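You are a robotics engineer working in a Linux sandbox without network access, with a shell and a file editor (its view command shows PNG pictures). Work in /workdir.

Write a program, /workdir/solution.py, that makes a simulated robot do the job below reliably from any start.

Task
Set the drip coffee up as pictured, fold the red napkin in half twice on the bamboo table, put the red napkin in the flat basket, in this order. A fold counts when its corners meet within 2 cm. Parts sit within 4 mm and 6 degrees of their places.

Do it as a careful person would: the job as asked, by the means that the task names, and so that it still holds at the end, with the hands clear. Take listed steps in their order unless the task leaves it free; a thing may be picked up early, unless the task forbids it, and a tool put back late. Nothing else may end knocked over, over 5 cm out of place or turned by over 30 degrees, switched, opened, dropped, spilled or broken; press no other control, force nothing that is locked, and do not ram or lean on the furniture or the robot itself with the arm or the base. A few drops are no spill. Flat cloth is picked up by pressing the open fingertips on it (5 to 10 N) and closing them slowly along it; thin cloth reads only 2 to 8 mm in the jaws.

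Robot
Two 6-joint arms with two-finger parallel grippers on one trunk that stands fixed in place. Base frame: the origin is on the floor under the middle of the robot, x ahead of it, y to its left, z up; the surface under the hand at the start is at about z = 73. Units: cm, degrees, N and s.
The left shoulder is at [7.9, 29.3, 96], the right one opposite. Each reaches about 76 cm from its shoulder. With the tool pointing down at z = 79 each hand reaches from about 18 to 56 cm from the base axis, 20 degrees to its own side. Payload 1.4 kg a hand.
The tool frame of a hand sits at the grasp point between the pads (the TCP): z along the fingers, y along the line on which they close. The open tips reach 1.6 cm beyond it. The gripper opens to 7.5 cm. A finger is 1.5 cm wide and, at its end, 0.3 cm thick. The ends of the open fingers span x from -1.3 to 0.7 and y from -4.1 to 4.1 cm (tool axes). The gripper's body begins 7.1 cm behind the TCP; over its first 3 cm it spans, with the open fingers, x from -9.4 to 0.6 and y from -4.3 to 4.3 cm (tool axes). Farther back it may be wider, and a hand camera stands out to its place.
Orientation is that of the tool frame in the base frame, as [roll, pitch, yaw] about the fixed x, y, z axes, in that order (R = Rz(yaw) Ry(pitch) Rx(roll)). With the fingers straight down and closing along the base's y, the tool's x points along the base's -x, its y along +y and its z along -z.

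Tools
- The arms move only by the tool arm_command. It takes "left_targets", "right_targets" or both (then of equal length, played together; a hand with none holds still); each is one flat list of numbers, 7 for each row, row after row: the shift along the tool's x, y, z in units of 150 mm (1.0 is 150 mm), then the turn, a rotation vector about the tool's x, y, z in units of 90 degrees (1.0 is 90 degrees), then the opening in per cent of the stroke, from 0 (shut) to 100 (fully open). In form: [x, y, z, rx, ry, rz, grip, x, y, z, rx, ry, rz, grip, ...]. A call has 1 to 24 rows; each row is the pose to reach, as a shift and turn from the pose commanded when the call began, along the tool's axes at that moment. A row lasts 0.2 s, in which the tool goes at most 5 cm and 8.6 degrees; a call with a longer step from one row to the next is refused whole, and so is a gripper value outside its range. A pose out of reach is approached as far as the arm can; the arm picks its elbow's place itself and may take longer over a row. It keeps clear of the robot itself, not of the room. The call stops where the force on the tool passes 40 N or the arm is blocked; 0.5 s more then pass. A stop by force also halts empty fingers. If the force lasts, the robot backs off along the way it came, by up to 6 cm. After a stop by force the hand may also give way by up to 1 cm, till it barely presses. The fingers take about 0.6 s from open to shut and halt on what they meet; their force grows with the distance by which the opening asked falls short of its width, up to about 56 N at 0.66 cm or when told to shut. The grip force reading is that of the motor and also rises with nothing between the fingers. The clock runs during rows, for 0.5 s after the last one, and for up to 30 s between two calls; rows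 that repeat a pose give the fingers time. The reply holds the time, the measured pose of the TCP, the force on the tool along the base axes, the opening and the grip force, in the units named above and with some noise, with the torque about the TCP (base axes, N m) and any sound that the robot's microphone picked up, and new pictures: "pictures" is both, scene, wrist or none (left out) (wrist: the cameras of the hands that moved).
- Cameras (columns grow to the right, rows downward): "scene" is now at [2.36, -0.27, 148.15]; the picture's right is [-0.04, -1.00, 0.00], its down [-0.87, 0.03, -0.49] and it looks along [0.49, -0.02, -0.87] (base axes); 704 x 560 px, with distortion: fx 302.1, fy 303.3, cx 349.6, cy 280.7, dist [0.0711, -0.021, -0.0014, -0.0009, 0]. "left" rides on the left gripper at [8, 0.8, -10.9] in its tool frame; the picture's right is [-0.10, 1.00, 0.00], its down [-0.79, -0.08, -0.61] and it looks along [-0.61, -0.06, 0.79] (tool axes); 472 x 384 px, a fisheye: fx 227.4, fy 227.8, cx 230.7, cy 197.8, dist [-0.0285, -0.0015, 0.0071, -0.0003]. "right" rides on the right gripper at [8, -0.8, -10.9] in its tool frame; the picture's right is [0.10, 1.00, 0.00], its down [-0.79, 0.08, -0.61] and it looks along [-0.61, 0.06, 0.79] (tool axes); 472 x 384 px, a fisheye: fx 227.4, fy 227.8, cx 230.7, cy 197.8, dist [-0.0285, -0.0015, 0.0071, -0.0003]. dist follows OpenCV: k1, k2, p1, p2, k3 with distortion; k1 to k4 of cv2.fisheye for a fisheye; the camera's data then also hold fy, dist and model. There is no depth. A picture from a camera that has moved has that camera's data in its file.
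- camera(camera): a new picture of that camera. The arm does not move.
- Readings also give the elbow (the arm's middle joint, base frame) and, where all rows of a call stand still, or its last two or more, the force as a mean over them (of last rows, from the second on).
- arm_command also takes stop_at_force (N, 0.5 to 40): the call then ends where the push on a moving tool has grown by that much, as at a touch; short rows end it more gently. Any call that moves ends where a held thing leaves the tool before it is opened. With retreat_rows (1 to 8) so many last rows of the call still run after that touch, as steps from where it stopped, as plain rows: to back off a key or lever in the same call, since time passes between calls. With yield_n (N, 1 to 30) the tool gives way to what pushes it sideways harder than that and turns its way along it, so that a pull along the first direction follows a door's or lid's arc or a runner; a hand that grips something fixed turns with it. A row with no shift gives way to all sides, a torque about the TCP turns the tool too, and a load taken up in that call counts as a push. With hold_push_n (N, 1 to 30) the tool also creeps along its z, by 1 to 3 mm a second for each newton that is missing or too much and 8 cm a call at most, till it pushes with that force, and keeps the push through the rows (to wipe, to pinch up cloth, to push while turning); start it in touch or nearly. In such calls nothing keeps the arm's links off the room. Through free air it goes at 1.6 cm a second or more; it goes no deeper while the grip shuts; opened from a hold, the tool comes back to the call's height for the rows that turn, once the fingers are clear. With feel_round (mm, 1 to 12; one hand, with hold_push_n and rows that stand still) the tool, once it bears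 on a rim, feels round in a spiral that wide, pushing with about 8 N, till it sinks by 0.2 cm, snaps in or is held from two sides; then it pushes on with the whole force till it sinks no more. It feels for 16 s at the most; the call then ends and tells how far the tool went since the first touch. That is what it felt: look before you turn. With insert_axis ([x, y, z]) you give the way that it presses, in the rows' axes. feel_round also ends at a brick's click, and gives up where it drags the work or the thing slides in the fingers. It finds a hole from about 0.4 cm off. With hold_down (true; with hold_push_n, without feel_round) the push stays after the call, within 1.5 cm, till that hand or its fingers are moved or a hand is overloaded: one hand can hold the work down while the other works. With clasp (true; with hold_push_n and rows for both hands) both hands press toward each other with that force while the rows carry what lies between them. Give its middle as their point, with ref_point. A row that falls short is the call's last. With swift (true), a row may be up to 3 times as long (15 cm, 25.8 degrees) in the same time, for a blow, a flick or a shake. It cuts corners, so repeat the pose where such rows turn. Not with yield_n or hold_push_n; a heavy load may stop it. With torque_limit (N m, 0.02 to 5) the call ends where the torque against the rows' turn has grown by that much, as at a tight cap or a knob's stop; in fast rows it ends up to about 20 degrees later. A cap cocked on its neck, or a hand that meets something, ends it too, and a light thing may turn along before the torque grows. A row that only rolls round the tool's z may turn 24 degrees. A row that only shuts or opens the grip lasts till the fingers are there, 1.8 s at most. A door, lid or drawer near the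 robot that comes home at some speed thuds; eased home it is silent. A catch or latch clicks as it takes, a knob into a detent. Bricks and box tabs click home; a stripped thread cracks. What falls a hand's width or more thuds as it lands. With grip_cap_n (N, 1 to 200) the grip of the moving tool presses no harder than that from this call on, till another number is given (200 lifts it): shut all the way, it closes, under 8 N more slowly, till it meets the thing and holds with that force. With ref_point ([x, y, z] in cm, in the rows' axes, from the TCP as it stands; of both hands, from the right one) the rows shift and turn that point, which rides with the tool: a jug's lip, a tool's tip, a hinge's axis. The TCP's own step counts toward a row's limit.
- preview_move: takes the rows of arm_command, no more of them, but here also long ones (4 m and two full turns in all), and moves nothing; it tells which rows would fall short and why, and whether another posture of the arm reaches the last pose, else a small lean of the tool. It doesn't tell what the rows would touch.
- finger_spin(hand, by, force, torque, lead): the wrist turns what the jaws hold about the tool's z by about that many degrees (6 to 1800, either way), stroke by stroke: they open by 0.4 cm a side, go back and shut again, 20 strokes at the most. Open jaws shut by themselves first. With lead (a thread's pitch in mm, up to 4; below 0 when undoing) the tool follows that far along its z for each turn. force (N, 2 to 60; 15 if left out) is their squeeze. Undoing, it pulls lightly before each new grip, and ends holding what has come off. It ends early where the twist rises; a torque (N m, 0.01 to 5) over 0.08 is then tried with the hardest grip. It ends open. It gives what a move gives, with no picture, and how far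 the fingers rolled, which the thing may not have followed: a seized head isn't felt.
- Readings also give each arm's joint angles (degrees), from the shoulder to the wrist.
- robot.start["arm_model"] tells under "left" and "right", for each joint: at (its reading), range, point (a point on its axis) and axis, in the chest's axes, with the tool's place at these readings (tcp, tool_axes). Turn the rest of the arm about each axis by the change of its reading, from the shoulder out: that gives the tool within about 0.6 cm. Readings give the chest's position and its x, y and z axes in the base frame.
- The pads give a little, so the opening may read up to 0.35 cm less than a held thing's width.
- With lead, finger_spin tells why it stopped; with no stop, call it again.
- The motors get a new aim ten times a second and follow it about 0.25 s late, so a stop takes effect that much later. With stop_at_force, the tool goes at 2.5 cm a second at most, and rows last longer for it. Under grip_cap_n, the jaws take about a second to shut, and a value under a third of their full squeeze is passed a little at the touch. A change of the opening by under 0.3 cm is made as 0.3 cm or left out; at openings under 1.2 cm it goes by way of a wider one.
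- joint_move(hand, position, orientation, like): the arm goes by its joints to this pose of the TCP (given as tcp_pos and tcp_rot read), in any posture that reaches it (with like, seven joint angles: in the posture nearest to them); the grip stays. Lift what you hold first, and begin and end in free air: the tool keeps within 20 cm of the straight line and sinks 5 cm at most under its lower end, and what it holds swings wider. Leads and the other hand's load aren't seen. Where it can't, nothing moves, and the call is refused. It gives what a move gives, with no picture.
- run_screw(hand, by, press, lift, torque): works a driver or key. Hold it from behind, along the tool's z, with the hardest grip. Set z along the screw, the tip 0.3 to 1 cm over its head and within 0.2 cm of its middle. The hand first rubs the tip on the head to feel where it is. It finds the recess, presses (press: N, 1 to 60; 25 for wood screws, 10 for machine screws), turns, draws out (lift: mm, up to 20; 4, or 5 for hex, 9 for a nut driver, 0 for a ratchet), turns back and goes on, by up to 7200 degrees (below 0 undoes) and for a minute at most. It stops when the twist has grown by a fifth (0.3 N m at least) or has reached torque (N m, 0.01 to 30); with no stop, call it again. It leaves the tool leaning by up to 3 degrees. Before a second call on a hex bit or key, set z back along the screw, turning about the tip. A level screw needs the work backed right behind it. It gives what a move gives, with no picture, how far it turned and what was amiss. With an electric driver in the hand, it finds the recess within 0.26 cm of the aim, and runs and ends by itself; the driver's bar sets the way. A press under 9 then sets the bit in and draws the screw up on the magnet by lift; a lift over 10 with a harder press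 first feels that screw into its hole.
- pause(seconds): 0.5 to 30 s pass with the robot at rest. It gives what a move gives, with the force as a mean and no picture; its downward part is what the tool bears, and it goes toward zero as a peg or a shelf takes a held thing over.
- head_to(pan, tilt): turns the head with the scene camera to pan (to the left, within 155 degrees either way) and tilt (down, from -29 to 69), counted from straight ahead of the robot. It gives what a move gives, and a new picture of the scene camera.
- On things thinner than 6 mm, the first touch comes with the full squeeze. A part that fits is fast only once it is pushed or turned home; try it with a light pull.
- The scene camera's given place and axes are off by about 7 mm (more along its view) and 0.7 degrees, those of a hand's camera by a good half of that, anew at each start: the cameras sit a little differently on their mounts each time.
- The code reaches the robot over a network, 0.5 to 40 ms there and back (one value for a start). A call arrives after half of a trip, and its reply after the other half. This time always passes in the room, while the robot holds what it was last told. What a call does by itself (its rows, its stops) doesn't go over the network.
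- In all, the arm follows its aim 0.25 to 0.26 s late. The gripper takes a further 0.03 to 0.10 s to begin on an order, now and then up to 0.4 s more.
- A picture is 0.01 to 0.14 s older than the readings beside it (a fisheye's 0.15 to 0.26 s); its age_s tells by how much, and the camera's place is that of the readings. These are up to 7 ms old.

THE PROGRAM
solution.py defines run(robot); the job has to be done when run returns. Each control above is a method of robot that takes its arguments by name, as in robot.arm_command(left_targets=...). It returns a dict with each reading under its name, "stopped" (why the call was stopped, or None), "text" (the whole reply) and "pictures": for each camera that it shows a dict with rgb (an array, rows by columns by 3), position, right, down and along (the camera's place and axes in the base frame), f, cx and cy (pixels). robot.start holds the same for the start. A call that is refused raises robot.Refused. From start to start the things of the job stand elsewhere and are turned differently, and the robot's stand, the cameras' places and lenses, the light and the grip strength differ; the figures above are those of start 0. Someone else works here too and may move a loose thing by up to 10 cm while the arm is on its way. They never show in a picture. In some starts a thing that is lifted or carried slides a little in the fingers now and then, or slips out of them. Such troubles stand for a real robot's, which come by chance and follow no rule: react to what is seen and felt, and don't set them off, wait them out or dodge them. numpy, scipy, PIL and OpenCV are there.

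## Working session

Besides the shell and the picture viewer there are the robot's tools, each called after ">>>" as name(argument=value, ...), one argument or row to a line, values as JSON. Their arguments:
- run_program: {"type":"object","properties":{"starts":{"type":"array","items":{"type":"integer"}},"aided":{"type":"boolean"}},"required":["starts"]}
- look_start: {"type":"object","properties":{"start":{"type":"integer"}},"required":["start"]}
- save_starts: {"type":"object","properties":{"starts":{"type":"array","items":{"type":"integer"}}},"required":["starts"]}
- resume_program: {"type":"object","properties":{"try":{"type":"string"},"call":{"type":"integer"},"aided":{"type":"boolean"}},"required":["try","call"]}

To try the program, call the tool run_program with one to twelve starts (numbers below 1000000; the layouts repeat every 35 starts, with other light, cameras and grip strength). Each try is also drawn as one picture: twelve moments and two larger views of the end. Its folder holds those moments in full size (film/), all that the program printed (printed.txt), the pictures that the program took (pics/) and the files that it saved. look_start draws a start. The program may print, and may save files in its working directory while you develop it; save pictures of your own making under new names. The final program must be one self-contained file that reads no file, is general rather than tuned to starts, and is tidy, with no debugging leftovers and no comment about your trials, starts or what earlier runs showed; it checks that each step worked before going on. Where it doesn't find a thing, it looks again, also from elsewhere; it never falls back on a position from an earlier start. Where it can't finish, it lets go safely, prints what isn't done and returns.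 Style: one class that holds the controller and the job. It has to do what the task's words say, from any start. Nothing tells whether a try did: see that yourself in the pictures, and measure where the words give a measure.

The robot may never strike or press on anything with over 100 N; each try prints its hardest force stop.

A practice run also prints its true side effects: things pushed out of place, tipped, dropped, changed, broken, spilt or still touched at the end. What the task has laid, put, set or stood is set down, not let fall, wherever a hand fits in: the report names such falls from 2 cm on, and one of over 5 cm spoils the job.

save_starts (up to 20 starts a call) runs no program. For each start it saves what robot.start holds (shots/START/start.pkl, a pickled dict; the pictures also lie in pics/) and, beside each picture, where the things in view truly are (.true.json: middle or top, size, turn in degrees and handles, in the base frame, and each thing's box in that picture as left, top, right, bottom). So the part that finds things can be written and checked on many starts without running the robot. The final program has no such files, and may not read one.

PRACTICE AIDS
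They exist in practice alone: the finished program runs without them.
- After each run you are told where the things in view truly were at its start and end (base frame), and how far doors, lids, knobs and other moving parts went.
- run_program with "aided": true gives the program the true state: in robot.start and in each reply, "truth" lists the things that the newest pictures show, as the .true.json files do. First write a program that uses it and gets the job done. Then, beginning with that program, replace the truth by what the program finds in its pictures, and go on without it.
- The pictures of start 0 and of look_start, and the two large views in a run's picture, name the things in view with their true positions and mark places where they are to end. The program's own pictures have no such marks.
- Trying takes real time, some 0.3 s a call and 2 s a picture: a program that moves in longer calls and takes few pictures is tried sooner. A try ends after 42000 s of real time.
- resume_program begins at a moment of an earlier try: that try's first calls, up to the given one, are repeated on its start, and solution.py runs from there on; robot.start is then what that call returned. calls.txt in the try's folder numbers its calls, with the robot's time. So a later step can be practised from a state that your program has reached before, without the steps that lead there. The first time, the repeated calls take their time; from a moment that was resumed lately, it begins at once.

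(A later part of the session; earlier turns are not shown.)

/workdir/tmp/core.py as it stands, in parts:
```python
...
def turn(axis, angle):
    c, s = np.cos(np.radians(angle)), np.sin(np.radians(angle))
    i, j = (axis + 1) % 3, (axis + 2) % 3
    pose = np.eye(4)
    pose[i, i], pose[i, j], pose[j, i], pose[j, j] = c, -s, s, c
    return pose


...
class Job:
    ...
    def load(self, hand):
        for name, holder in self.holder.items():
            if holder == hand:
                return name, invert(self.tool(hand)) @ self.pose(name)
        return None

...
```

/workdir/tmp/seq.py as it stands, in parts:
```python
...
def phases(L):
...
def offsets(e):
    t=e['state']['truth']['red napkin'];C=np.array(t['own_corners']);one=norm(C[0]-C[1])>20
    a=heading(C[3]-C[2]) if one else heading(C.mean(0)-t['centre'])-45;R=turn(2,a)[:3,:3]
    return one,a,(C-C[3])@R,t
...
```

```bash
cd /workdir; cat src/10_geom.py | head -60
```

```text
"""Sets up the drip coffee, folds the red napkin twice and lays it in the flat basket.

The arms' readings are off by degrees, so one Kalman filter holds the errors of the arms and the
cameras together with the poses of the things. Each picture updates it by fitting the things' edges.
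Units are cm and degrees; a pose is a 4 x 4 matrix.
"""
import contextlib
import itertools

import cv2
import numpy as np
from numpy.linalg import norm
from scipy.optimize import least_squares

TABLE = 73.0
SIDE = {'left': -1, 'right': 1}
JOINT_LOW = np.array([-148, -88, 14, -88, 2, -118])
JOINT_HIGH = np.array([173, 118, 175, 88, 178, 118])
STROKE = 7.5
TIP = 1.6


# ---------------------------------------------------------------- poses and the arm's kinematics

def turn(axis, angle):
    c, s = np.cos(np.radians(angle)), np.sin(np.radians(angle))
    i, j = (axis + 1) % 3, (axis + 2) % 3
    pose = np.eye(4)
    pose[i, i], pose[i, j], pose[j, i], pose[j, j] = c, -s, s, c
    return pose


def shift(x=0.0, y=0.0, z=0.0):
    pose = np.eye(4)
    pose[:3, 3] = x, y, z
    return pose


def invert(pose):
    back = np.eye(4)
    back[:3, :3] = pose[:3, :3].T
    back[:3, 3] = -pose[:3, 3] @ pose[:3, :3]
    return back


def carry(pose, points):
    return np.asarray(points) @ pose[:3, :3].T + pose[:3, 3]


def twist(vector):
    """The pose for a shift and a rotation vector."""
    pose = shift(*vector[:3])
    pose[:3, :3] = cv2.Rodrigues(np.radians(np.asarray(vector[3:], float)))[0]
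    return pose


def untwist(pose):
    axis = np.array([pose[2, 1] - pose[1, 2], pose[0, 2] - pose[2, 0], pose[1, 0] - pose[0, 1]]) / 2
    sine = max(norm(axis), 1e-12)
    angle = np.degrees(np.arctan2(sine, (np.trace(pose) - 2) / 2))
```

```bash
cd /workdir/tmp; time python3 f41.py 048 049 | cut -c1-170
```

```text
048 1051  -15.3 11.0 17.5 | -10.3 6.6 17.4 |  -5.8 2.8 16.4 |  -2.9 1.7 15.6 |  -2.7 1.3 15.6 |  -1.5 1.6 15.8 |  -1.8 6.9 15.4 |  -3.6 5.4 15.3 | c1 -0.1 c2 -0.0
048 1053  -15.1 11.0 16.9 | -10.4 6.6 17.6 |  -6.4 2.7 16.7 |  -5.2 1.7 16.1 |  -4.9 1.4 16.1 |      None      |  -3.9 6.5 15.8 |  -5.1 5.3 15.4 | c1 -1.4 c2 -1.8
048 1060  -15.1 11.0 16.3 | -10.2 6.5 16.5 |  -6.7 2.7 15.6 |  -4.4 1.7 15.0 |  -4.1 1.3 14.7 |  -2.7 1.5 14.7 |  -3.0 7.0 14.6 |  -4.8 5.2 15.1 | c1  0.1 c2  0.0
048 1061  -13.4 11.1 16.5 | -10.2 6.6 17.5 |  -6.2 2.7 16.5 |  -3.7 1.8 15.5 |  -3.6 1.3 15.2 |  -2.1 1.4 15.4 |  -2.5 6.9 15.1 |  -3.9 5.4 15.0 | c1 -2.4 c2 -4.3
048 1063  -13.7 11.2 16.7 | -10.1 6.7 17.6 |  -5.9 2.7 17.2 |  -3.7 1.7 16.7 |  -3.6 1.2 16.5 |  -2.5 1.5 16.5 |  -2.4 6.9 15.8 |  -3.9 6.0 15.8 | c1 -0.3 c2 -1.3
048 1070  -14.8 11.1 16.9 |  -9.9 6.7 16.2 |  -5.9 2.8 15.5 |  -3.1 1.5 15.7 |  -5.3 1.3 17.7 |  -1.9 1.5 15.6 |  -4.5 7.0 17.0 |  -4.2 5.6 15.0 | c1  2.3 c2  0.2
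048 1076  -13.7 11.0 17.1 |  -9.8 6.6 16.0 |  -5.6 2.8 15.7 |  -2.9 1.8 14.7 |  -2.6 1.3 14.5 |  -1.5 1.5 14.5 |  -3.1 6.9 15.8 |  -4.5 5.3 15.9 | c1  1.5 c2  0.7
048 1078  -14.0 11.0 15.2 | -10.4 6.5 17.4 |  -6.3 2.7 16.5 |  -4.0 1.7 15.6 |  -3.9 1.1 15.7 |  -2.1 1.5 15.3 |  -2.5 6.9 15.2 |  -3.9 5.3 15.2 | c1 -0.3 c2 -0.9
048 1083  -15.1 11.0 16.6 | -10.0 6.6 17.7 |  -6.0 2.8 16.4 |  -4.3 1.8 15.6 |  -4.4 1.3 15.8 |  -2.9 1.5 15.7 |  -3.0 7.0 15.3 |  -4.4 5.4 15.2 | c1 -0.6 c2 -1.0
048 t846  -16.0 11.1 18.4 |  -9.3 6.7 17.5 |  -5.3 2.9 17.1 |  -4.9 2.1 18.2 |  -5.4 1.4 18.1 |      None      |  -3.6 6.3 17.0 |  -4.9 5.9 16.9 | c1 -2.1 c2 -3.0
048 t864  -14.6 11.1 16.8 |  -9.6 6.7 17.7 |  -5.6 2.8 16.7 |  -2.6 1.9 15.5 |  -2.5 1.4 15.6 |  -1.8 1.3 15.6 |  -1.9 6.6 15.2 |  -3.3 5.1 15.3 | c1  1.2 c2 -0.0
049 1085  -10.0 7.1 17.4 |  -5.6 6.1 15.1 |  -4.3 3.5 15.4 |  -2.8 1.7 15.3 |  -2.9 1.1 15.2 |  -1.5 1.4 15.2 |  -1.6 7.0 15.0 |  -2.9 5.4 15.0 | c1 -2.3 c2 -13.9
049 1087   -9.9 7.2 16.6 |  -5.6 6.1 14.8 |  -4.1 3.6 14.8 |  -2.9 1.8 14.9 |  -2.7 1.4 15.0 |  -1.7 1.3 15.2 |  -2.9 6.7 15.6 |  -3.7 5.7 15.5 | c1  0.7 c2  0.8
049 1090  -10.1 7.1 17.1 |  -5.8 6.2 15.4 |  -4.4 3.5 15.3 |  -3.1 1.8 15.3 |  -2.9 1.4 15.4 |      None      |  -1.8 6.6 15.0 |  -3.5 4.7 15.5 | c1  0.4 c2 -0.1
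049 1092  -10.0 7.4 17.1 |  -5.5 6.3 15.2 |  -4.2 3.8 15.1 |  -2.8 1.9 14.5 |  -2.7 1.3 14.7 |  -1.8 1.3 14.9 |  -2.2 6.5 14.8 |  -4.6 4.9 15.9 | c1  1.7 c2  1.4
049 1094  -10.0 7.3 16.5 |  -5.7 6.4 15.1 |  -4.2 3.8 14.9 |  -2.9 1.8 15.2 |  -2.1 1.2 14.8 |  -1.9 1.5 15.1 |  -1.8 6.7 14.6 |  -2.7 4.1 14.5 | c1  0.6 c2 -1.1
049 1097  -10.2 7.1 17.0 |  -5.7 6.1 15.7 |  -4.2 3.5 15.3 |  -3.0 1.8 14.8 |  -3.1 1.3 15.2 |  -1.5 1.6 15.1 |  -2.5 6.9 15.7 |  -4.3 5.3 15.9 | c1  0.5 c2  0.2
049 1101   -9.7 7.2 16.8 |  -5.5 6.2 15.3 |  -4.1 3.6 15.4 |  -2.6 1.7 15.5 |  -2.5 1.3 15.6 |  -1.5 1.5 15.6 |  -2.3 6.8 15.7 |  -3.6 4.8 15.6 | c1  0.3 c2 -0.6
049 1105   -9.8 7.3 16.9 |  -5.6 6.3 15.1 |  -4.1 3.7 15.2 |  -2.9 2.0 15.6 |  -3.0 1.2 15.5 |  -1.5 1.4 15.4 |  -1.8 6.8 15.0 |  -3.1 5.3 15.2 | c1 -0.3 c2  0.1
049 1113  -10.2 7.2 18.9 |  -5.0 6.1 15.5 |  -3.9 3.5 15.9 |  -2.9 1.8 16.7 |  -2.9 1.3 17.1 |  -1.4 1.5 17.0 |  -1.6 7.0 16.0 |  -3.0 5.4 15.9 | c1 -1.5 c2 -12.7
049 1116   -9.8 7.3 16.7 |  -5.6 6.3 14.8 |  -4.2 3.7 15.0 |  -2.9 2.0 15.1 |  -2.8 1.4 15.2 |  -1.5 1.2 15.3 |  -2.9 6.8 16.2 |  -4.8 4.5 16.7 | c1  2.1 c2 -0.9
049 1118   -9.7 7.3 15.9 |  -5.5 6.4 14.2 |  -4.0 3.7 14.2 |  -2.7 1.8 14.0 |  -2.9 1.2 14.0 |  -1.7 1.6 14.0 |  -3.9 7.0 15.9 |  -5.1 5.1 16.0 | c1  2.1 c2  1.8
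real	0m13.204s
user	0m11.406s
sys	0m1.209s
```

```bash
cd /workdir/tmp; time python3 seq.py 049 F1 F2 SW END | sed 's/{.*}//' | cut -c1-200
```

```text
1085  ['Done.']
   F1  #145 a  9 0-3  0.6,-1.5, 0.1 | 1-2  1.0,-0.3, 0.1
   F2  #181 a 26 c0  0.3, 0.4, 0.0 | c1 -2.0, 0.2, 0.9 | c2 -13.6,-6.7, 1.5 MAX 15.7 xy 15.6
   SW  #186 a100 c0  0.3, 0.2, 0.0 | c1 -2.0, 0.0, 0.9 | c2 -13.8,-6.7, 1.0 MAX 15.8 xy 15.8
   END #198 a 95 c0  0.3, 0.5, 0.0 | c1 -1.8,-0.1, 0.9 | c2 -10.6,-8.9, 0.8 MAX 14.4 xy 14.4
1087  ['the tumbler has been moved', "the fingers did not catch both of the napkin's ", "the fingers did not catch both of the napkin's ", '                                              ^']
   F1  #129 a 14 0-3  0.4,-0.9, 0.0 | 1-2  0.6, 0.4, 0.2
   F2  #145 a 17 0-3  0.4,-0.8, 0.2 | 1-2  0.4, 0.5, 0.6
   F2  #164 a 18 0-3  0.3, 0.1, 0.1 | 1-2  0.4, 0.6, 0.4
   F2  #203 a 23 c0  0.2, 1.1, 0.0 | c1  0.9, 1.7, 0.4 | c2  1.0, 0.6, 0.3 MAX 2.0 xy 1.9
1090  ['Done.']
   F1  #139 a 11 0-3 -0.1,-0.8, 0.2 | 1-2  0.2,-1.2, 0.1
   F2  #175 a 17 c0 -0.0, 0.2, 0.0 | c1  0.4,-0.2, 1.2 | c2 -0.1, 0.9, 0.6 MAX 1.3 xy 1.2
   SW  #180 a 89 c0 -0.1, 0.3, 0.0 | c1  0.2,-0.2, 1.1 | c2 -0.4, 1.3, 0.6 MAX 1.7 xy 1.6
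   END #192 a 96 c0 -0.1, 0.2, 0.0 | c1 -0.7,-0.6, 1.3 | c2 -1.3, 0.6, 0.6 MAX 1.7 xy 1.5
1092  ['the tumbler has been moved', 'the phin slipped out of the fingers', '                                              ^']
   F1  #164 a 11 0-3  0.7,-1.3, 0.1 | 1-2  0.9,-0.3, 0.1
   F2  #203 a 10 c0  0.8,-0.2, 0.0 | c1  2.5,-1.6, 0.0 | c2  2.2,-1.4, 0.2 MAX 3.0 xy 3.0
   SW  #208 a 95 c0  0.7,-0.3, 0.0 | c1  2.0,-0.3, 0.0 | c2  1.8,-0.4, 0.7 MAX 2.0 xy 2.0
1094  ['Done.']
   F1  #121 a 14 0-3 -0.7,-0.4, 0.3 | 1-2 -0.4,-1.1, 0.2
   F2  #157 a 18 c0 -0.9, 1.4, 0.1 | c1  0.6,-0.1, 0.8 | c2 -1.1, 2.0, 0.4 MAX 2.8 xy 2.7
   SW  #162 a 86 c0 -0.9, 1.3, 0.1 | c1  0.7,-0.1, 0.7 | c2 -1.2, 2.1, 0.5 MAX 2.9 xy 2.9
   END #174 a 86 c0 -0.8, 1.3, 0.1 | c1  0.6,-0.5, 1.5 | c2 -1.5, 1.7, 0.0 MAX 3.4 xy 3.0
1097  ['Done.']
   F1  #110 a 10 0-3  0.6,-1.8, 0.2 | 1-2  0.9,-0.4, 0.1
   F2  #146 a 15 c0  1.0,-0.3, 0.0 | c1  1.4,-0.5, 1.0 | c2  1.2, 0.6, 0.8 MAX 1.8 xy 1.5
   SW  #151 a 95 c0  1.0,-0.3, 0.0 | c1  1.4,-0.5, 1.0 | c2  1.4, 0.5, 1.0 MAX 1.8 xy 1.5
   END #163 a 96 c0  1.0,-0.2, 0.0 | c1  0.4,-0.2, 1.1 | c2 -0.6, 1.2, 0.8 MAX 2.2 xy 2.1
1101  ['the fingers missed the phin', 'Done.']
   F1  #153 a  8 0-3  0.4,-0.7, 0.7 | 1-2  1.1, 0.4, 0.0
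   F2  #189 a 10 c0  0.5, 0.6, 0.0 | c1  0.8,-0.0, 0.6 | c2 -0.1,-0.7, 0.6 MAX 1.6 xy 1.5
   SW  #194 a 91 c0  0.4, 0.6, 0.0 | c1  0.8,-0.1, 0.6 | c2 -0.1,-0.5, 0.7 MAX 1.4 xy 1.2
   END #206 a 98 c0  0.3, 0.8, 0.0 | c1  0.1, 0.2, 0.5 | c2 -1.0, 0.2, 0.7 MAX 1.6 xy 1.4
1105  ['Done.']
   F1  #126 a  8 0-3  0.2,-1.3, 0.1 | 1-2  1.6,-0.3, 0.1
   F2  #162 a 15 c0  0.7,-0.6, 0.0 | c1  0.3, 0.4, 0.5 | c2  0.7, 0.0, 0.4 MAX 1.2 xy 1.1
   SW  #167 a 98 c0  0.6,-0.6, 0.0 | c1  0.4, 0.6, 0.4 | c2  0.7, 0.2, 0.5 MAX 1.2 xy 1.2
   END #179 a 90 c0  0.1,-0.6, 0.0 | c1 -0.4, 0.6, 0.5 | c2 -0.2, 0.3, 0.5 MAX 1.4 xy 1.3
1108  ['                                              ^']
   F1  #184 a 11 0-3  0.7,-1.3, 0.1 | 1-2  1.5, 0.6, 0.0
1113  ['the tea does not sit in its place', 'there is no room to handle the tea', 'there is no room to handle the tea', 'the fingers missed the tea', 'Done.']
   F1  #143 a  7 0-3  0.8,-2.0, 0.3 | 1-2  2.1, 0.1, 0.1
   F2  #179 a 20 c0  1.0,-1.1, 0.0 | c1 -0.5,-0.0, 0.6 | c2 -11.7,-7.3, 1.5 MAX 14.2 xy 14.1
   SW  #184 a 99 c0  0.9,-1.1, 0.0 | c1 -0.5, 0.1, 0.5 | c2 -11.8,-7.2, 1.1 MAX 14.2 xy 14.1
   END #196 a105 c0  1.5,-1.0, 0.1 | c1 -0.1,-0.3, 0.6 | c2 -9.0,-10.3, 1.2 MAX 14.0 xy 14.0
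1116  ['Done.']
   F1  #126 a 12 0-3  0.4,-0.4, 0.8 | 1-2  0.9, 0.9, 0.0
   F2  #162 a  9 c0 -0.2, 2.2, 0.2 | c1  2.1, 1.3, 0.0 | c2 -0.9, 2.2, 0.5 MAX 3.2 xy 3.1
   SW  #167 a 74 c0 -0.2, 2.2, 0.2 | c1  2.1, 1.3, 0.0 | c2 -1.1, 2.5, 0.3 MAX 3.5 xy 3.4
   END #179 a 89 c0 -0.1, 2.1, 0.2 | c1  1.8, 0.7, 2.4 | c2 -1.9, 1.8, 0.2 MAX 4.4 xy 3.9
1118  ['Done.']
   F1  #160 a  8 0-3  0.5,-0.9, 0.2 | 1-2  0.8,-0.0, 0.1
   F2  #196 a  6 c0  0.5, 0.1, 0.1 | c1  2.7,-0.5, 0.0 | c2  2.3,-1.2, 0.1 MAX 2.7 xy 2.7
   SW  #201 a 95 c0  0.5, 0.1, 0.1 | c1  2.6,-0.5, 0.0 | c2  2.2,-1.2, 0.2 MAX 2.6 xy 2.6
   END #213 a 84 c0  0.5, 0.0, 0.1 | c1  1.6,-1.9, 2.4 | c2  0.3,-1.4, 1.5 MAX 3.4 xy 2.4
real	0m1.452s
user	0m1.265s
sys	0m0.198s
```

```bash
cd /workdir/tmp; cat f35.py; cat f33.py; cat f26.py; cat f30.py; python3 f35.py 048 | cut -c1-220 | head -40
```

```text
# f35.py RUN: fold-1 landing
from seq import *
for run in sys.argv[1:]:
  for d in sorted(glob.glob('/workdir/runs/'+run+'_*')):
    L=load(d.split('/')[-1]);P=phases(L);F=[e for t,e in P if t=='F1']
    if not F: continue
    _,a,Cf,t=offsets(F[0]);R=turn(2,a)[:3,:3];f=lambda v:'%4.1f,%4.1f'%tuple(v[:2]);out=d[-4:]
    for h,k,u in(('left',3,0),('right',2,1)):
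        E=[e for e in L if 'first_fold' in e['where'] and e['cam']==h];i=max(n for n,e in enumerate(E) if e['where'].endswith('open_toward'))
        e=E[i-2];j=job(e);j.develop(h,pic(e));C=np.array(e['state']['truth']['red napkin']['own_corners'])
        fr=flat_frame(C[k],a-90);s=j.spot_corner(h,fr,SIDE[h],4)
        e2=E[i];tip=carry(job(e2).tool(h),TIPS);C2=np.array(e2['state']['truth']['red napkin']['own_corners']);C1=np.array(E[i-1]['state']['truth']['red napkin']['own_corners'])
        out+=' | %s seen-true %s tip-seen %s z%.1f held %s,%.1f res %s'%(h[0],f(s@R) if s is not None else '   None  ',f((tip-C[k]-s)@R) if s is not None else '   None  ',tip[2]-73,f((C1[u]-C1[k])@R),C1[u,2]-73,f(Cf[u]-Cf[k]))
    print(out,'L%.1f'%norm(C[2]-C[3]))
# f33.py RUN: fold-2 landing: hand vs seen corner, held spot, result
from seq import *
import re
for run in sys.argv[1:]:
  for d in sorted(glob.glob('/workdir/runs/'+run+'_*')):
    L=load(d.split('/')[-1]);P=phases(L);F=[e for t,e in P if t=='F2' and not offsets(e)[0]]
    if not F: continue
    E=[e for e in L if 'second_fold' in e['where'] and e['cam']=='left'];i=max(n for n,e in enumerate(E) if e['where'].endswith('open_toward'))
    e=E[i-1];j=job(e);j.develop('left',pic(e));t=e['state']['truth']['red napkin'];C=np.array(t['own_corners'])
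    pl=[x for t_,x in P if t_=='pinl'][-1];a=offsets(pl)[1];R=turn(2,a)[:3,:3]
    tip=carry(j.tool('left'),TIPS);fr=flat_frame(tip+2.8*R[:,0]+1.0*R[:,1],a+180);s=j.spot_corner('left',fr,1,3)
    seen=None if s is None else fr[:3,3]+s
    pr=[x for x in E if x['where'].endswith('pressed>pressed')][-1];jp=job(pr);Cp=np.array(pr['state']['truth']['red napkin']['own_corners'])
    o=open(d+'/out.txt').read();m=re.findall(r'@ pressed l obs %d miss \[(.*?)\]'%pr['i'],o)
    _,_,Cf,_=offsets(F[-1]);f=lambda v:'%4.1f,%4.1f'%tuple(v[:2])
    print(d[-4:],'tip-seen',f((tip-seen)@R) if seen is not None else '   None  ','seen-c3',f((seen-C[3])@R) if seen is not None else '   None  ','z %.1f'%(tip[2]-73),'gap %.2f'%j.reading['left_finger_gap'],'| c1-tip',f((C[1]-tip)@R),'%.1f'%(C[1,2]-73),'c2-tip',f((C[2]-tip)@R),'%.1f'%(C[2,2]-73),'| pinch tip-c2',f((carry(jp.tool('left'),TIPS)-Cp[2])@R),'s %.1f'%((Cp[1]-Cp[2])@R)[0],'| c0',f(Cf[0]),'c1',f(Cf[1]),'%.1f'%Cf[1,2],'c2',f(Cf[2]),'%.1f'%Cf[2,2])
# f26.py run_start idx...: pictures
from seq import *
ims=[]
for k in sys.argv[1:]:
    r,ii=k.split(':');L=load(r.replace('_','_start'))
    for i in ii.split(','):
        e=[e for e in L if e['i']==int(i)][0];im=pic(e)['rgb'][...,::-1].copy();im=cv2.resize(im,(472,384));cv2.putText(im,'%s:%d %s'%(r[4:],e['i'],e['where'][-14:]),(3,14),0,.5,(0,255,255),2);ims.append(im)
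cv2.imwrite('a.png',mont(ims,3))
# f30.py run_start:idx,...  wrist pictures with cloth spots and true corners
from seq import *
ims=[]
for k in sys.argv[1:]:
    r,ii=k.split(':');L=load(r.replace('_','_start'))
    for i in ii.split(','):
        e=[e for e in L if e['i']==int(i)][0];j=job(e);c=e['cam'];p=j.develop(c,pic(e));eye=j.eye(c);im=p['rgb'][...,::-1].copy()
        S=cloth_spots(p,eye)
        for u in project(p,carry(invert(eye),S[::3])): cv2.circle(im,tuple(int(v) for v in u),0,(0,255,0),-1)
        for n,u in enumerate(project(p,carry(invert(eye),np.array(e['state']['truth']['red napkin']['own_corners'])))): cv2.circle(im,tuple(int(v) for v in u),3,(255,255,0),1)
        cv2.putText(im,'%s:%d %s'%(r[4:],e['i'],e['where'][-14:]),(3,14),0,.5,(0,255,255),2);ims.append(cv2.resize(im,(472,384)))
cv2.imwrite('a.png',mont(ims,3))
1051 | l seen-true -1.0, 1.3 tip-seen -1.8,-2.7 z1.6 held -0.4,-4.2,2.5 res  0.4,-1.7 | r seen-true -0.2, 1.5 tip-seen  1.8,-2.2 z2.2 held  1.9,-3.1,2.0 res  1.2,-0.8 L30.3
1053 | l seen-true -1.7, 0.4 tip-seen -2.2,-2.7 z1.5 held -0.4,-4.1,2.4 res  0.3,-1.2 | r seen-true -1.0, 0.3 tip-seen  1.9,-2.3 z2.2 held  1.2,-3.3,2.2 res  0.6,-1.1 L30.3
1058 | l seen-true  0.1, 0.2 tip-seen -1.7,-2.7 z2.0 held -0.1,-3.8,1.9 res  0.4,-1.4 | r seen-true  0.7, 0.3 tip-seen  2.1,-2.0 z2.2 held  1.4,-2.8,2.0 res  0.9,-0.6 L30.2
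1060 | l seen-true -1.4,-0.4 tip-seen -2.4,-2.8 z1.6 held  0.2,-4.5,2.1 res  0.3,-0.6 | r seen-true -0.8,-0.2 tip-seen  2.2,-2.1 z2.3 held  1.2,-3.5,2.4 res  0.4,-0.6 L30.3
1061 | l seen-true  3.5, 2.0 tip-seen -1.2,-2.6 z1.9 held  4.3,-3.0,1.5 res  3.4,-0.7 | r seen-true  1.5, 0.2 tip-seen  1.9,-2.0 z1.9 held  1.9,-3.2,2.3 res  2.7, 0.6 L26.7
1063 | l seen-true -0.3,-0.7 tip-seen -1.6,-2.8 z1.8 held  0.2,-4.0,2.2 res  0.6,-1.2 | r seen-true  0.2, 0.2 tip-seen  2.2,-1.9 z2.6 held  1.7,-3.2,1.6 res  1.0,-0.2 L30.2
1070 | l seen-true -2.5,-0.5 tip-seen -2.1,-3.0 z1.8 held -1.3,-4.4,1.2 res -0.7,-1.3 | r seen-true -0.2, 0.0 tip-seen  2.4,-2.1 z2.7 held  1.3,-3.4,2.4 res -1.0,-3.1 L30.2
1076 | l seen-true -0.5, 0.6 tip-seen -1.9,-2.7 z1.6 held  0.2,-4.0,2.1 res  0.8,-2.2 | r seen-true  1.2, 0.7 tip-seen  2.2,-2.0 z2.3 held  2.0,-3.0,2.0 res  1.3,-0.6 L30.2
1078 | l seen-true -0.1,-0.1 tip-seen -1.8,-2.7 z1.6 held  0.1,-4.1,2.8 res  0.4,-0.8 | r seen-true  0.6, 0.2 tip-seen  1.7,-2.4 z2.2 held  1.4,-3.7,2.2 res  0.6,-0.7 L30.2
1083 | l seen-true -1.6, 0.1 tip-seen -1.8,-2.7 z1.4 held  0.1,-4.3,2.7 res  0.5,-1.8 | r seen-true -0.7, 0.4 tip-seen  2.0,-2.1 z2.2 held  1.6,-3.2,2.1 res  0.7,-0.6 L30.3
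t846 | l seen-true  1.7,-0.5 tip-seen -2.3,-2.6 z1.3 held  0.9,-4.0,1.2 res  0.9,-1.5 | r seen-true  0.6, 0.3 tip-seen  2.4,-2.0 z2.1 held  1.4,-3.2,2.1 res  1.4, 0.4 L30.3
t864 | l seen-true -0.2, 1.1 tip-seen -2.6,-3.4 z1.5 held -0.3,-4.5,2.7 res -0.7, 0.3 | r seen-true  0.7, 0.6 tip-seen  2.6,-2.0 z2.2 held  0.8,-3.6,2.4 res -0.4,-1.1 L30.3
```

```bash
cd /workdir/tmp; cat > f44.py <<'E'
# f44.py RUN..: c0 and c1 offsets over time from fold-1 release to the end of fold 2
from seq import *
for run in sys.argv[1:]:
  for d in sorted(glob.glob('/workdir/runs/'+run+'_*')):
    L=load(d.split('/')[-1]);P=phases(L);F1=[e for t,e in P if t=='F1']
    if not F1: continue
    a=offsets(F1[0])[1];R=turn(2,a)[:3,:3]
    i0=max(e['i'] for e in L if 'first_fold' in e['where'] and e['where'].endswith('open_toward'))
    s='';last=None
    for e in L:
        if e['i']<i0-2 or not e['state']['truth'].get('red napkin'): continue
        if 'swivel' in e['where']: break
        C=np.array(e['state']['truth']['red napkin']['own_corners']);v=(C[0]-C[3])@R
        if last is None or abs(v-last).max()>.22:
            s+=' %s:%.1f,%.1f,%.1f'%('>'.join(w[:5] for w in e['where'].split('>')[-2:]),*v);last=v
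    print(d[-4:],s)
E
python3 f44.py 048 049
```

```text
1051  first>lead:-0.4,-4.2,2.4 first>open_:-0.0,-1.6,0.1 flatt>smoot:0.4,-1.7,0.1 take_>pinch:0.7,-1.7,0.1 secon>lead:0.8,-1.4,0.1
1053  first>lead:-0.4,-4.1,2.3 first>open_:0.1,-1.4,0.1 flatt>smoot:0.3,-1.2,0.1 secon>lead:0.3,-0.9,0.1 secon>rise:0.3,-0.6,0.0 secon>smoot:0.2,-0.1,0.2
1058  first>lead:-0.1,-3.8,1.8 first>open_:0.3,-1.4,0.1 pinch>rise:0.6,-1.2,0.1 secon>lead:0.6,-0.8,0.1
1060  first>lead:0.2,-4.5,2.0 first>open_:0.2,-0.7,0.3 flatt>smoot:0.3,-1.0,0.3 flatt>rise:0.3,-0.6,0.2 pinch>rise:0.1,-0.3,0.1 secon>lead:0.1,0.1,0.1
1061  first>lead:4.3,-3.0,1.4 first>open_:3.8,-0.9,0.0 flatt>rise:3.4,-0.7,0.0 take_>pinch:3.0,-1.2,0.0 secon>pinch:2.7,-2.0,-0.5 secon>lead:2.0,-4.0,0.1 secon>lead:2.2,-3.6,0.0 secon>lead:2.1,-3.3,0.0
1063  first>lead:0.2,-4.0,2.1 first>open_:0.4,-1.3,0.1 take_>pinch:0.6,-0.7,0.1 secon>pinch:0.2,-0.9,0.1 secon>lead:0.6,-0.7,0.1 secon>lead:0.6,-0.4,0.0 secon>rise:0.6,-0.1,0.0
1070  first>lead:-1.3,-4.4,1.1 first>open_:-0.7,-1.7,0.1 flatt>smoot:-0.7,-1.4,0.1 pinch>rise:-0.7,-1.1,0.1 secon>lead:-0.5,-0.9,0.1
1076  first>lead:0.2,-4.0,2.0 first>open_:0.8,-2.2,0.1 take_>pinch:1.6,-2.2,0.0 pinch>rise:1.4,-1.6,0.0 secon>lead:0.6,-1.2,0.1 secon>lead:0.7,-0.7,0.0
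1078  first>lead:0.1,-4.1,2.7 first>open_:0.3,-1.0,0.2 take_>pinch:0.4,-0.7,0.1 take_>pinch:0.2,-0.4,0.1 secon>lead:0.5,-0.3,0.0 secon>open_:0.3,0.1,0.0
1083  first>lead:0.1,-4.3,2.6 first>open_:0.3,-1.6,0.2 take_>pinch:0.5,-1.5,0.1 take_>pinch:0.3,-1.3,0.1 secon>lead:0.4,-1.0,0.1 secon>open_:0.3,-0.4,0.0
t846  first>lead:0.9,-4.0,1.1 first>open_:0.8,-1.6,1.0 pinch>rise:1.1,-1.4,0.8 secon>lead:1.1,-1.1,0.4 secon>open_:1.3,-0.7,0.2 secon>rise:1.1,-0.4,0.2
t864  first>lead:-0.3,-4.5,2.6 first>open_:-0.8,0.4,0.7 flatt>smoot:-0.7,0.3,0.3 take_>pinch:-0.7,0.6,0.1 secon>lead:-0.6,1.1,0.1 secon>lead:-0.7,1.4,0.6 secon>open_:-0.5,1.3,0.1
1085  first>lead:0.2,-3.9,1.9 first>open_:0.5,-1.5,0.1 pinch>rise:0.4,-1.0,0.0 secon>lead:0.2,-0.0,0.0 secon>lead:0.2,0.3,0.0
1087  first>lead:0.2,-4.1,1.8 first>open_:0.2,-0.9,0.0 flatt>smoot:0.5,-0.9,0.0 slide>rise:0.4,-0.6,0.2 take_>pinch:0.4,-0.0,0.2 take_>pinch:-0.1,0.8,0.0 secon>lead:0.2,0.8,0.0 retir>rise:0.1,1.0,0.0
1090  first>lead:-1.1,-4.7,3.2 first>open_:-0.6,-0.8,0.1 flatt>smoot:-0.2,-0.8,0.1 take_>pinch:-0.1,-0.5,0.1 secon>lead:-0.1,0.0,0.1
1092  first>lead:0.1,-4.1,1.9 first>open_:0.3,-1.4,0.1 flatt>rise:0.7,-1.3,0.1 secon>lead:0.7,-1.0,0.1 secon>lead:0.8,-0.4,0.0
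1094  first>lead:-2.1,-4.8,3.0 first>open_:-1.0,-0.6,0.1 flatt>smoot:-0.7,-0.6,0.3 secon>lead:-0.8,-0.1,0.2 secon>lead:-0.9,1.0,0.0 secon>open_:-1.0,1.3,0.0
1097  first>lead:-0.1,-4.5,2.3 first>open_:0.4,-1.7,0.1 take_>pinch:0.7,-1.3,0.2 secon>lead:0.8,-1.1,0.2 secon>lead:1.1,-0.9,0.2 secon>lead:1.0,-0.4,0.0 secon>lead:1.0,-0.3,0.4 secon>rise:1.0,-0.2,0.0
1101  first>lead:0.0,-4.7,2.8 first>open_:0.3,-0.8,0.7 take_>pinch:0.5,-0.6,0.5 secon>lead:0.6,-0.3,0.3 secon>lead:0.6,0.1,0.1 secon>lead:0.5,0.5,0.4 secon>open_:0.5,0.5,0.1
1105  first>lead:-0.1,-4.4,1.8 first>open_:0.1,-1.3,0.1 take_>pinch:0.5,-1.4,0.1 secon>lead:0.8,-1.4,0.1 secon>lead:0.8,-0.9,0.0 secon>open_:0.8,-0.6,0.0
1108  first>lead:0.2,-4.5,2.1 first>open_:0.6,-1.3,0.1 secon>lead:0.9,-1.3,0.1 secon>lead:0.9,-0.6,0.0 secon>lead:0.9,-0.5,0.4 secon>open_:1.0,-0.5,0.0
1113  first>lead:0.1,-4.2,2.0 first>open_:0.6,-2.1,0.2 take_>pinch:1.1,-1.9,0.1 secon>lead:1.4,-1.7,0.1 secon>lead:1.5,-1.3,0.1 secon>lead:1.4,-1.0,0.0
1116  first>lead:0.2,-4.7,2.2 first>open_:0.2,-1.5,1.8 retir>rise:0.3,-0.6,0.7 take_>pinch:-0.3,1.2,0.1 pinch>rise:-0.3,1.6,0.0 secon>lead:-0.0,1.3,0.0 secon>lead:-0.1,2.0,0.0 secon>lead:-0.1,2.1,0.3
1118  first>lead:0.4,-4.0,2.7 first>open_:0.4,-0.9,0.2 secon>lead:0.7,-0.8,0.2 secon>lead:0.5,0.0,0.2
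```

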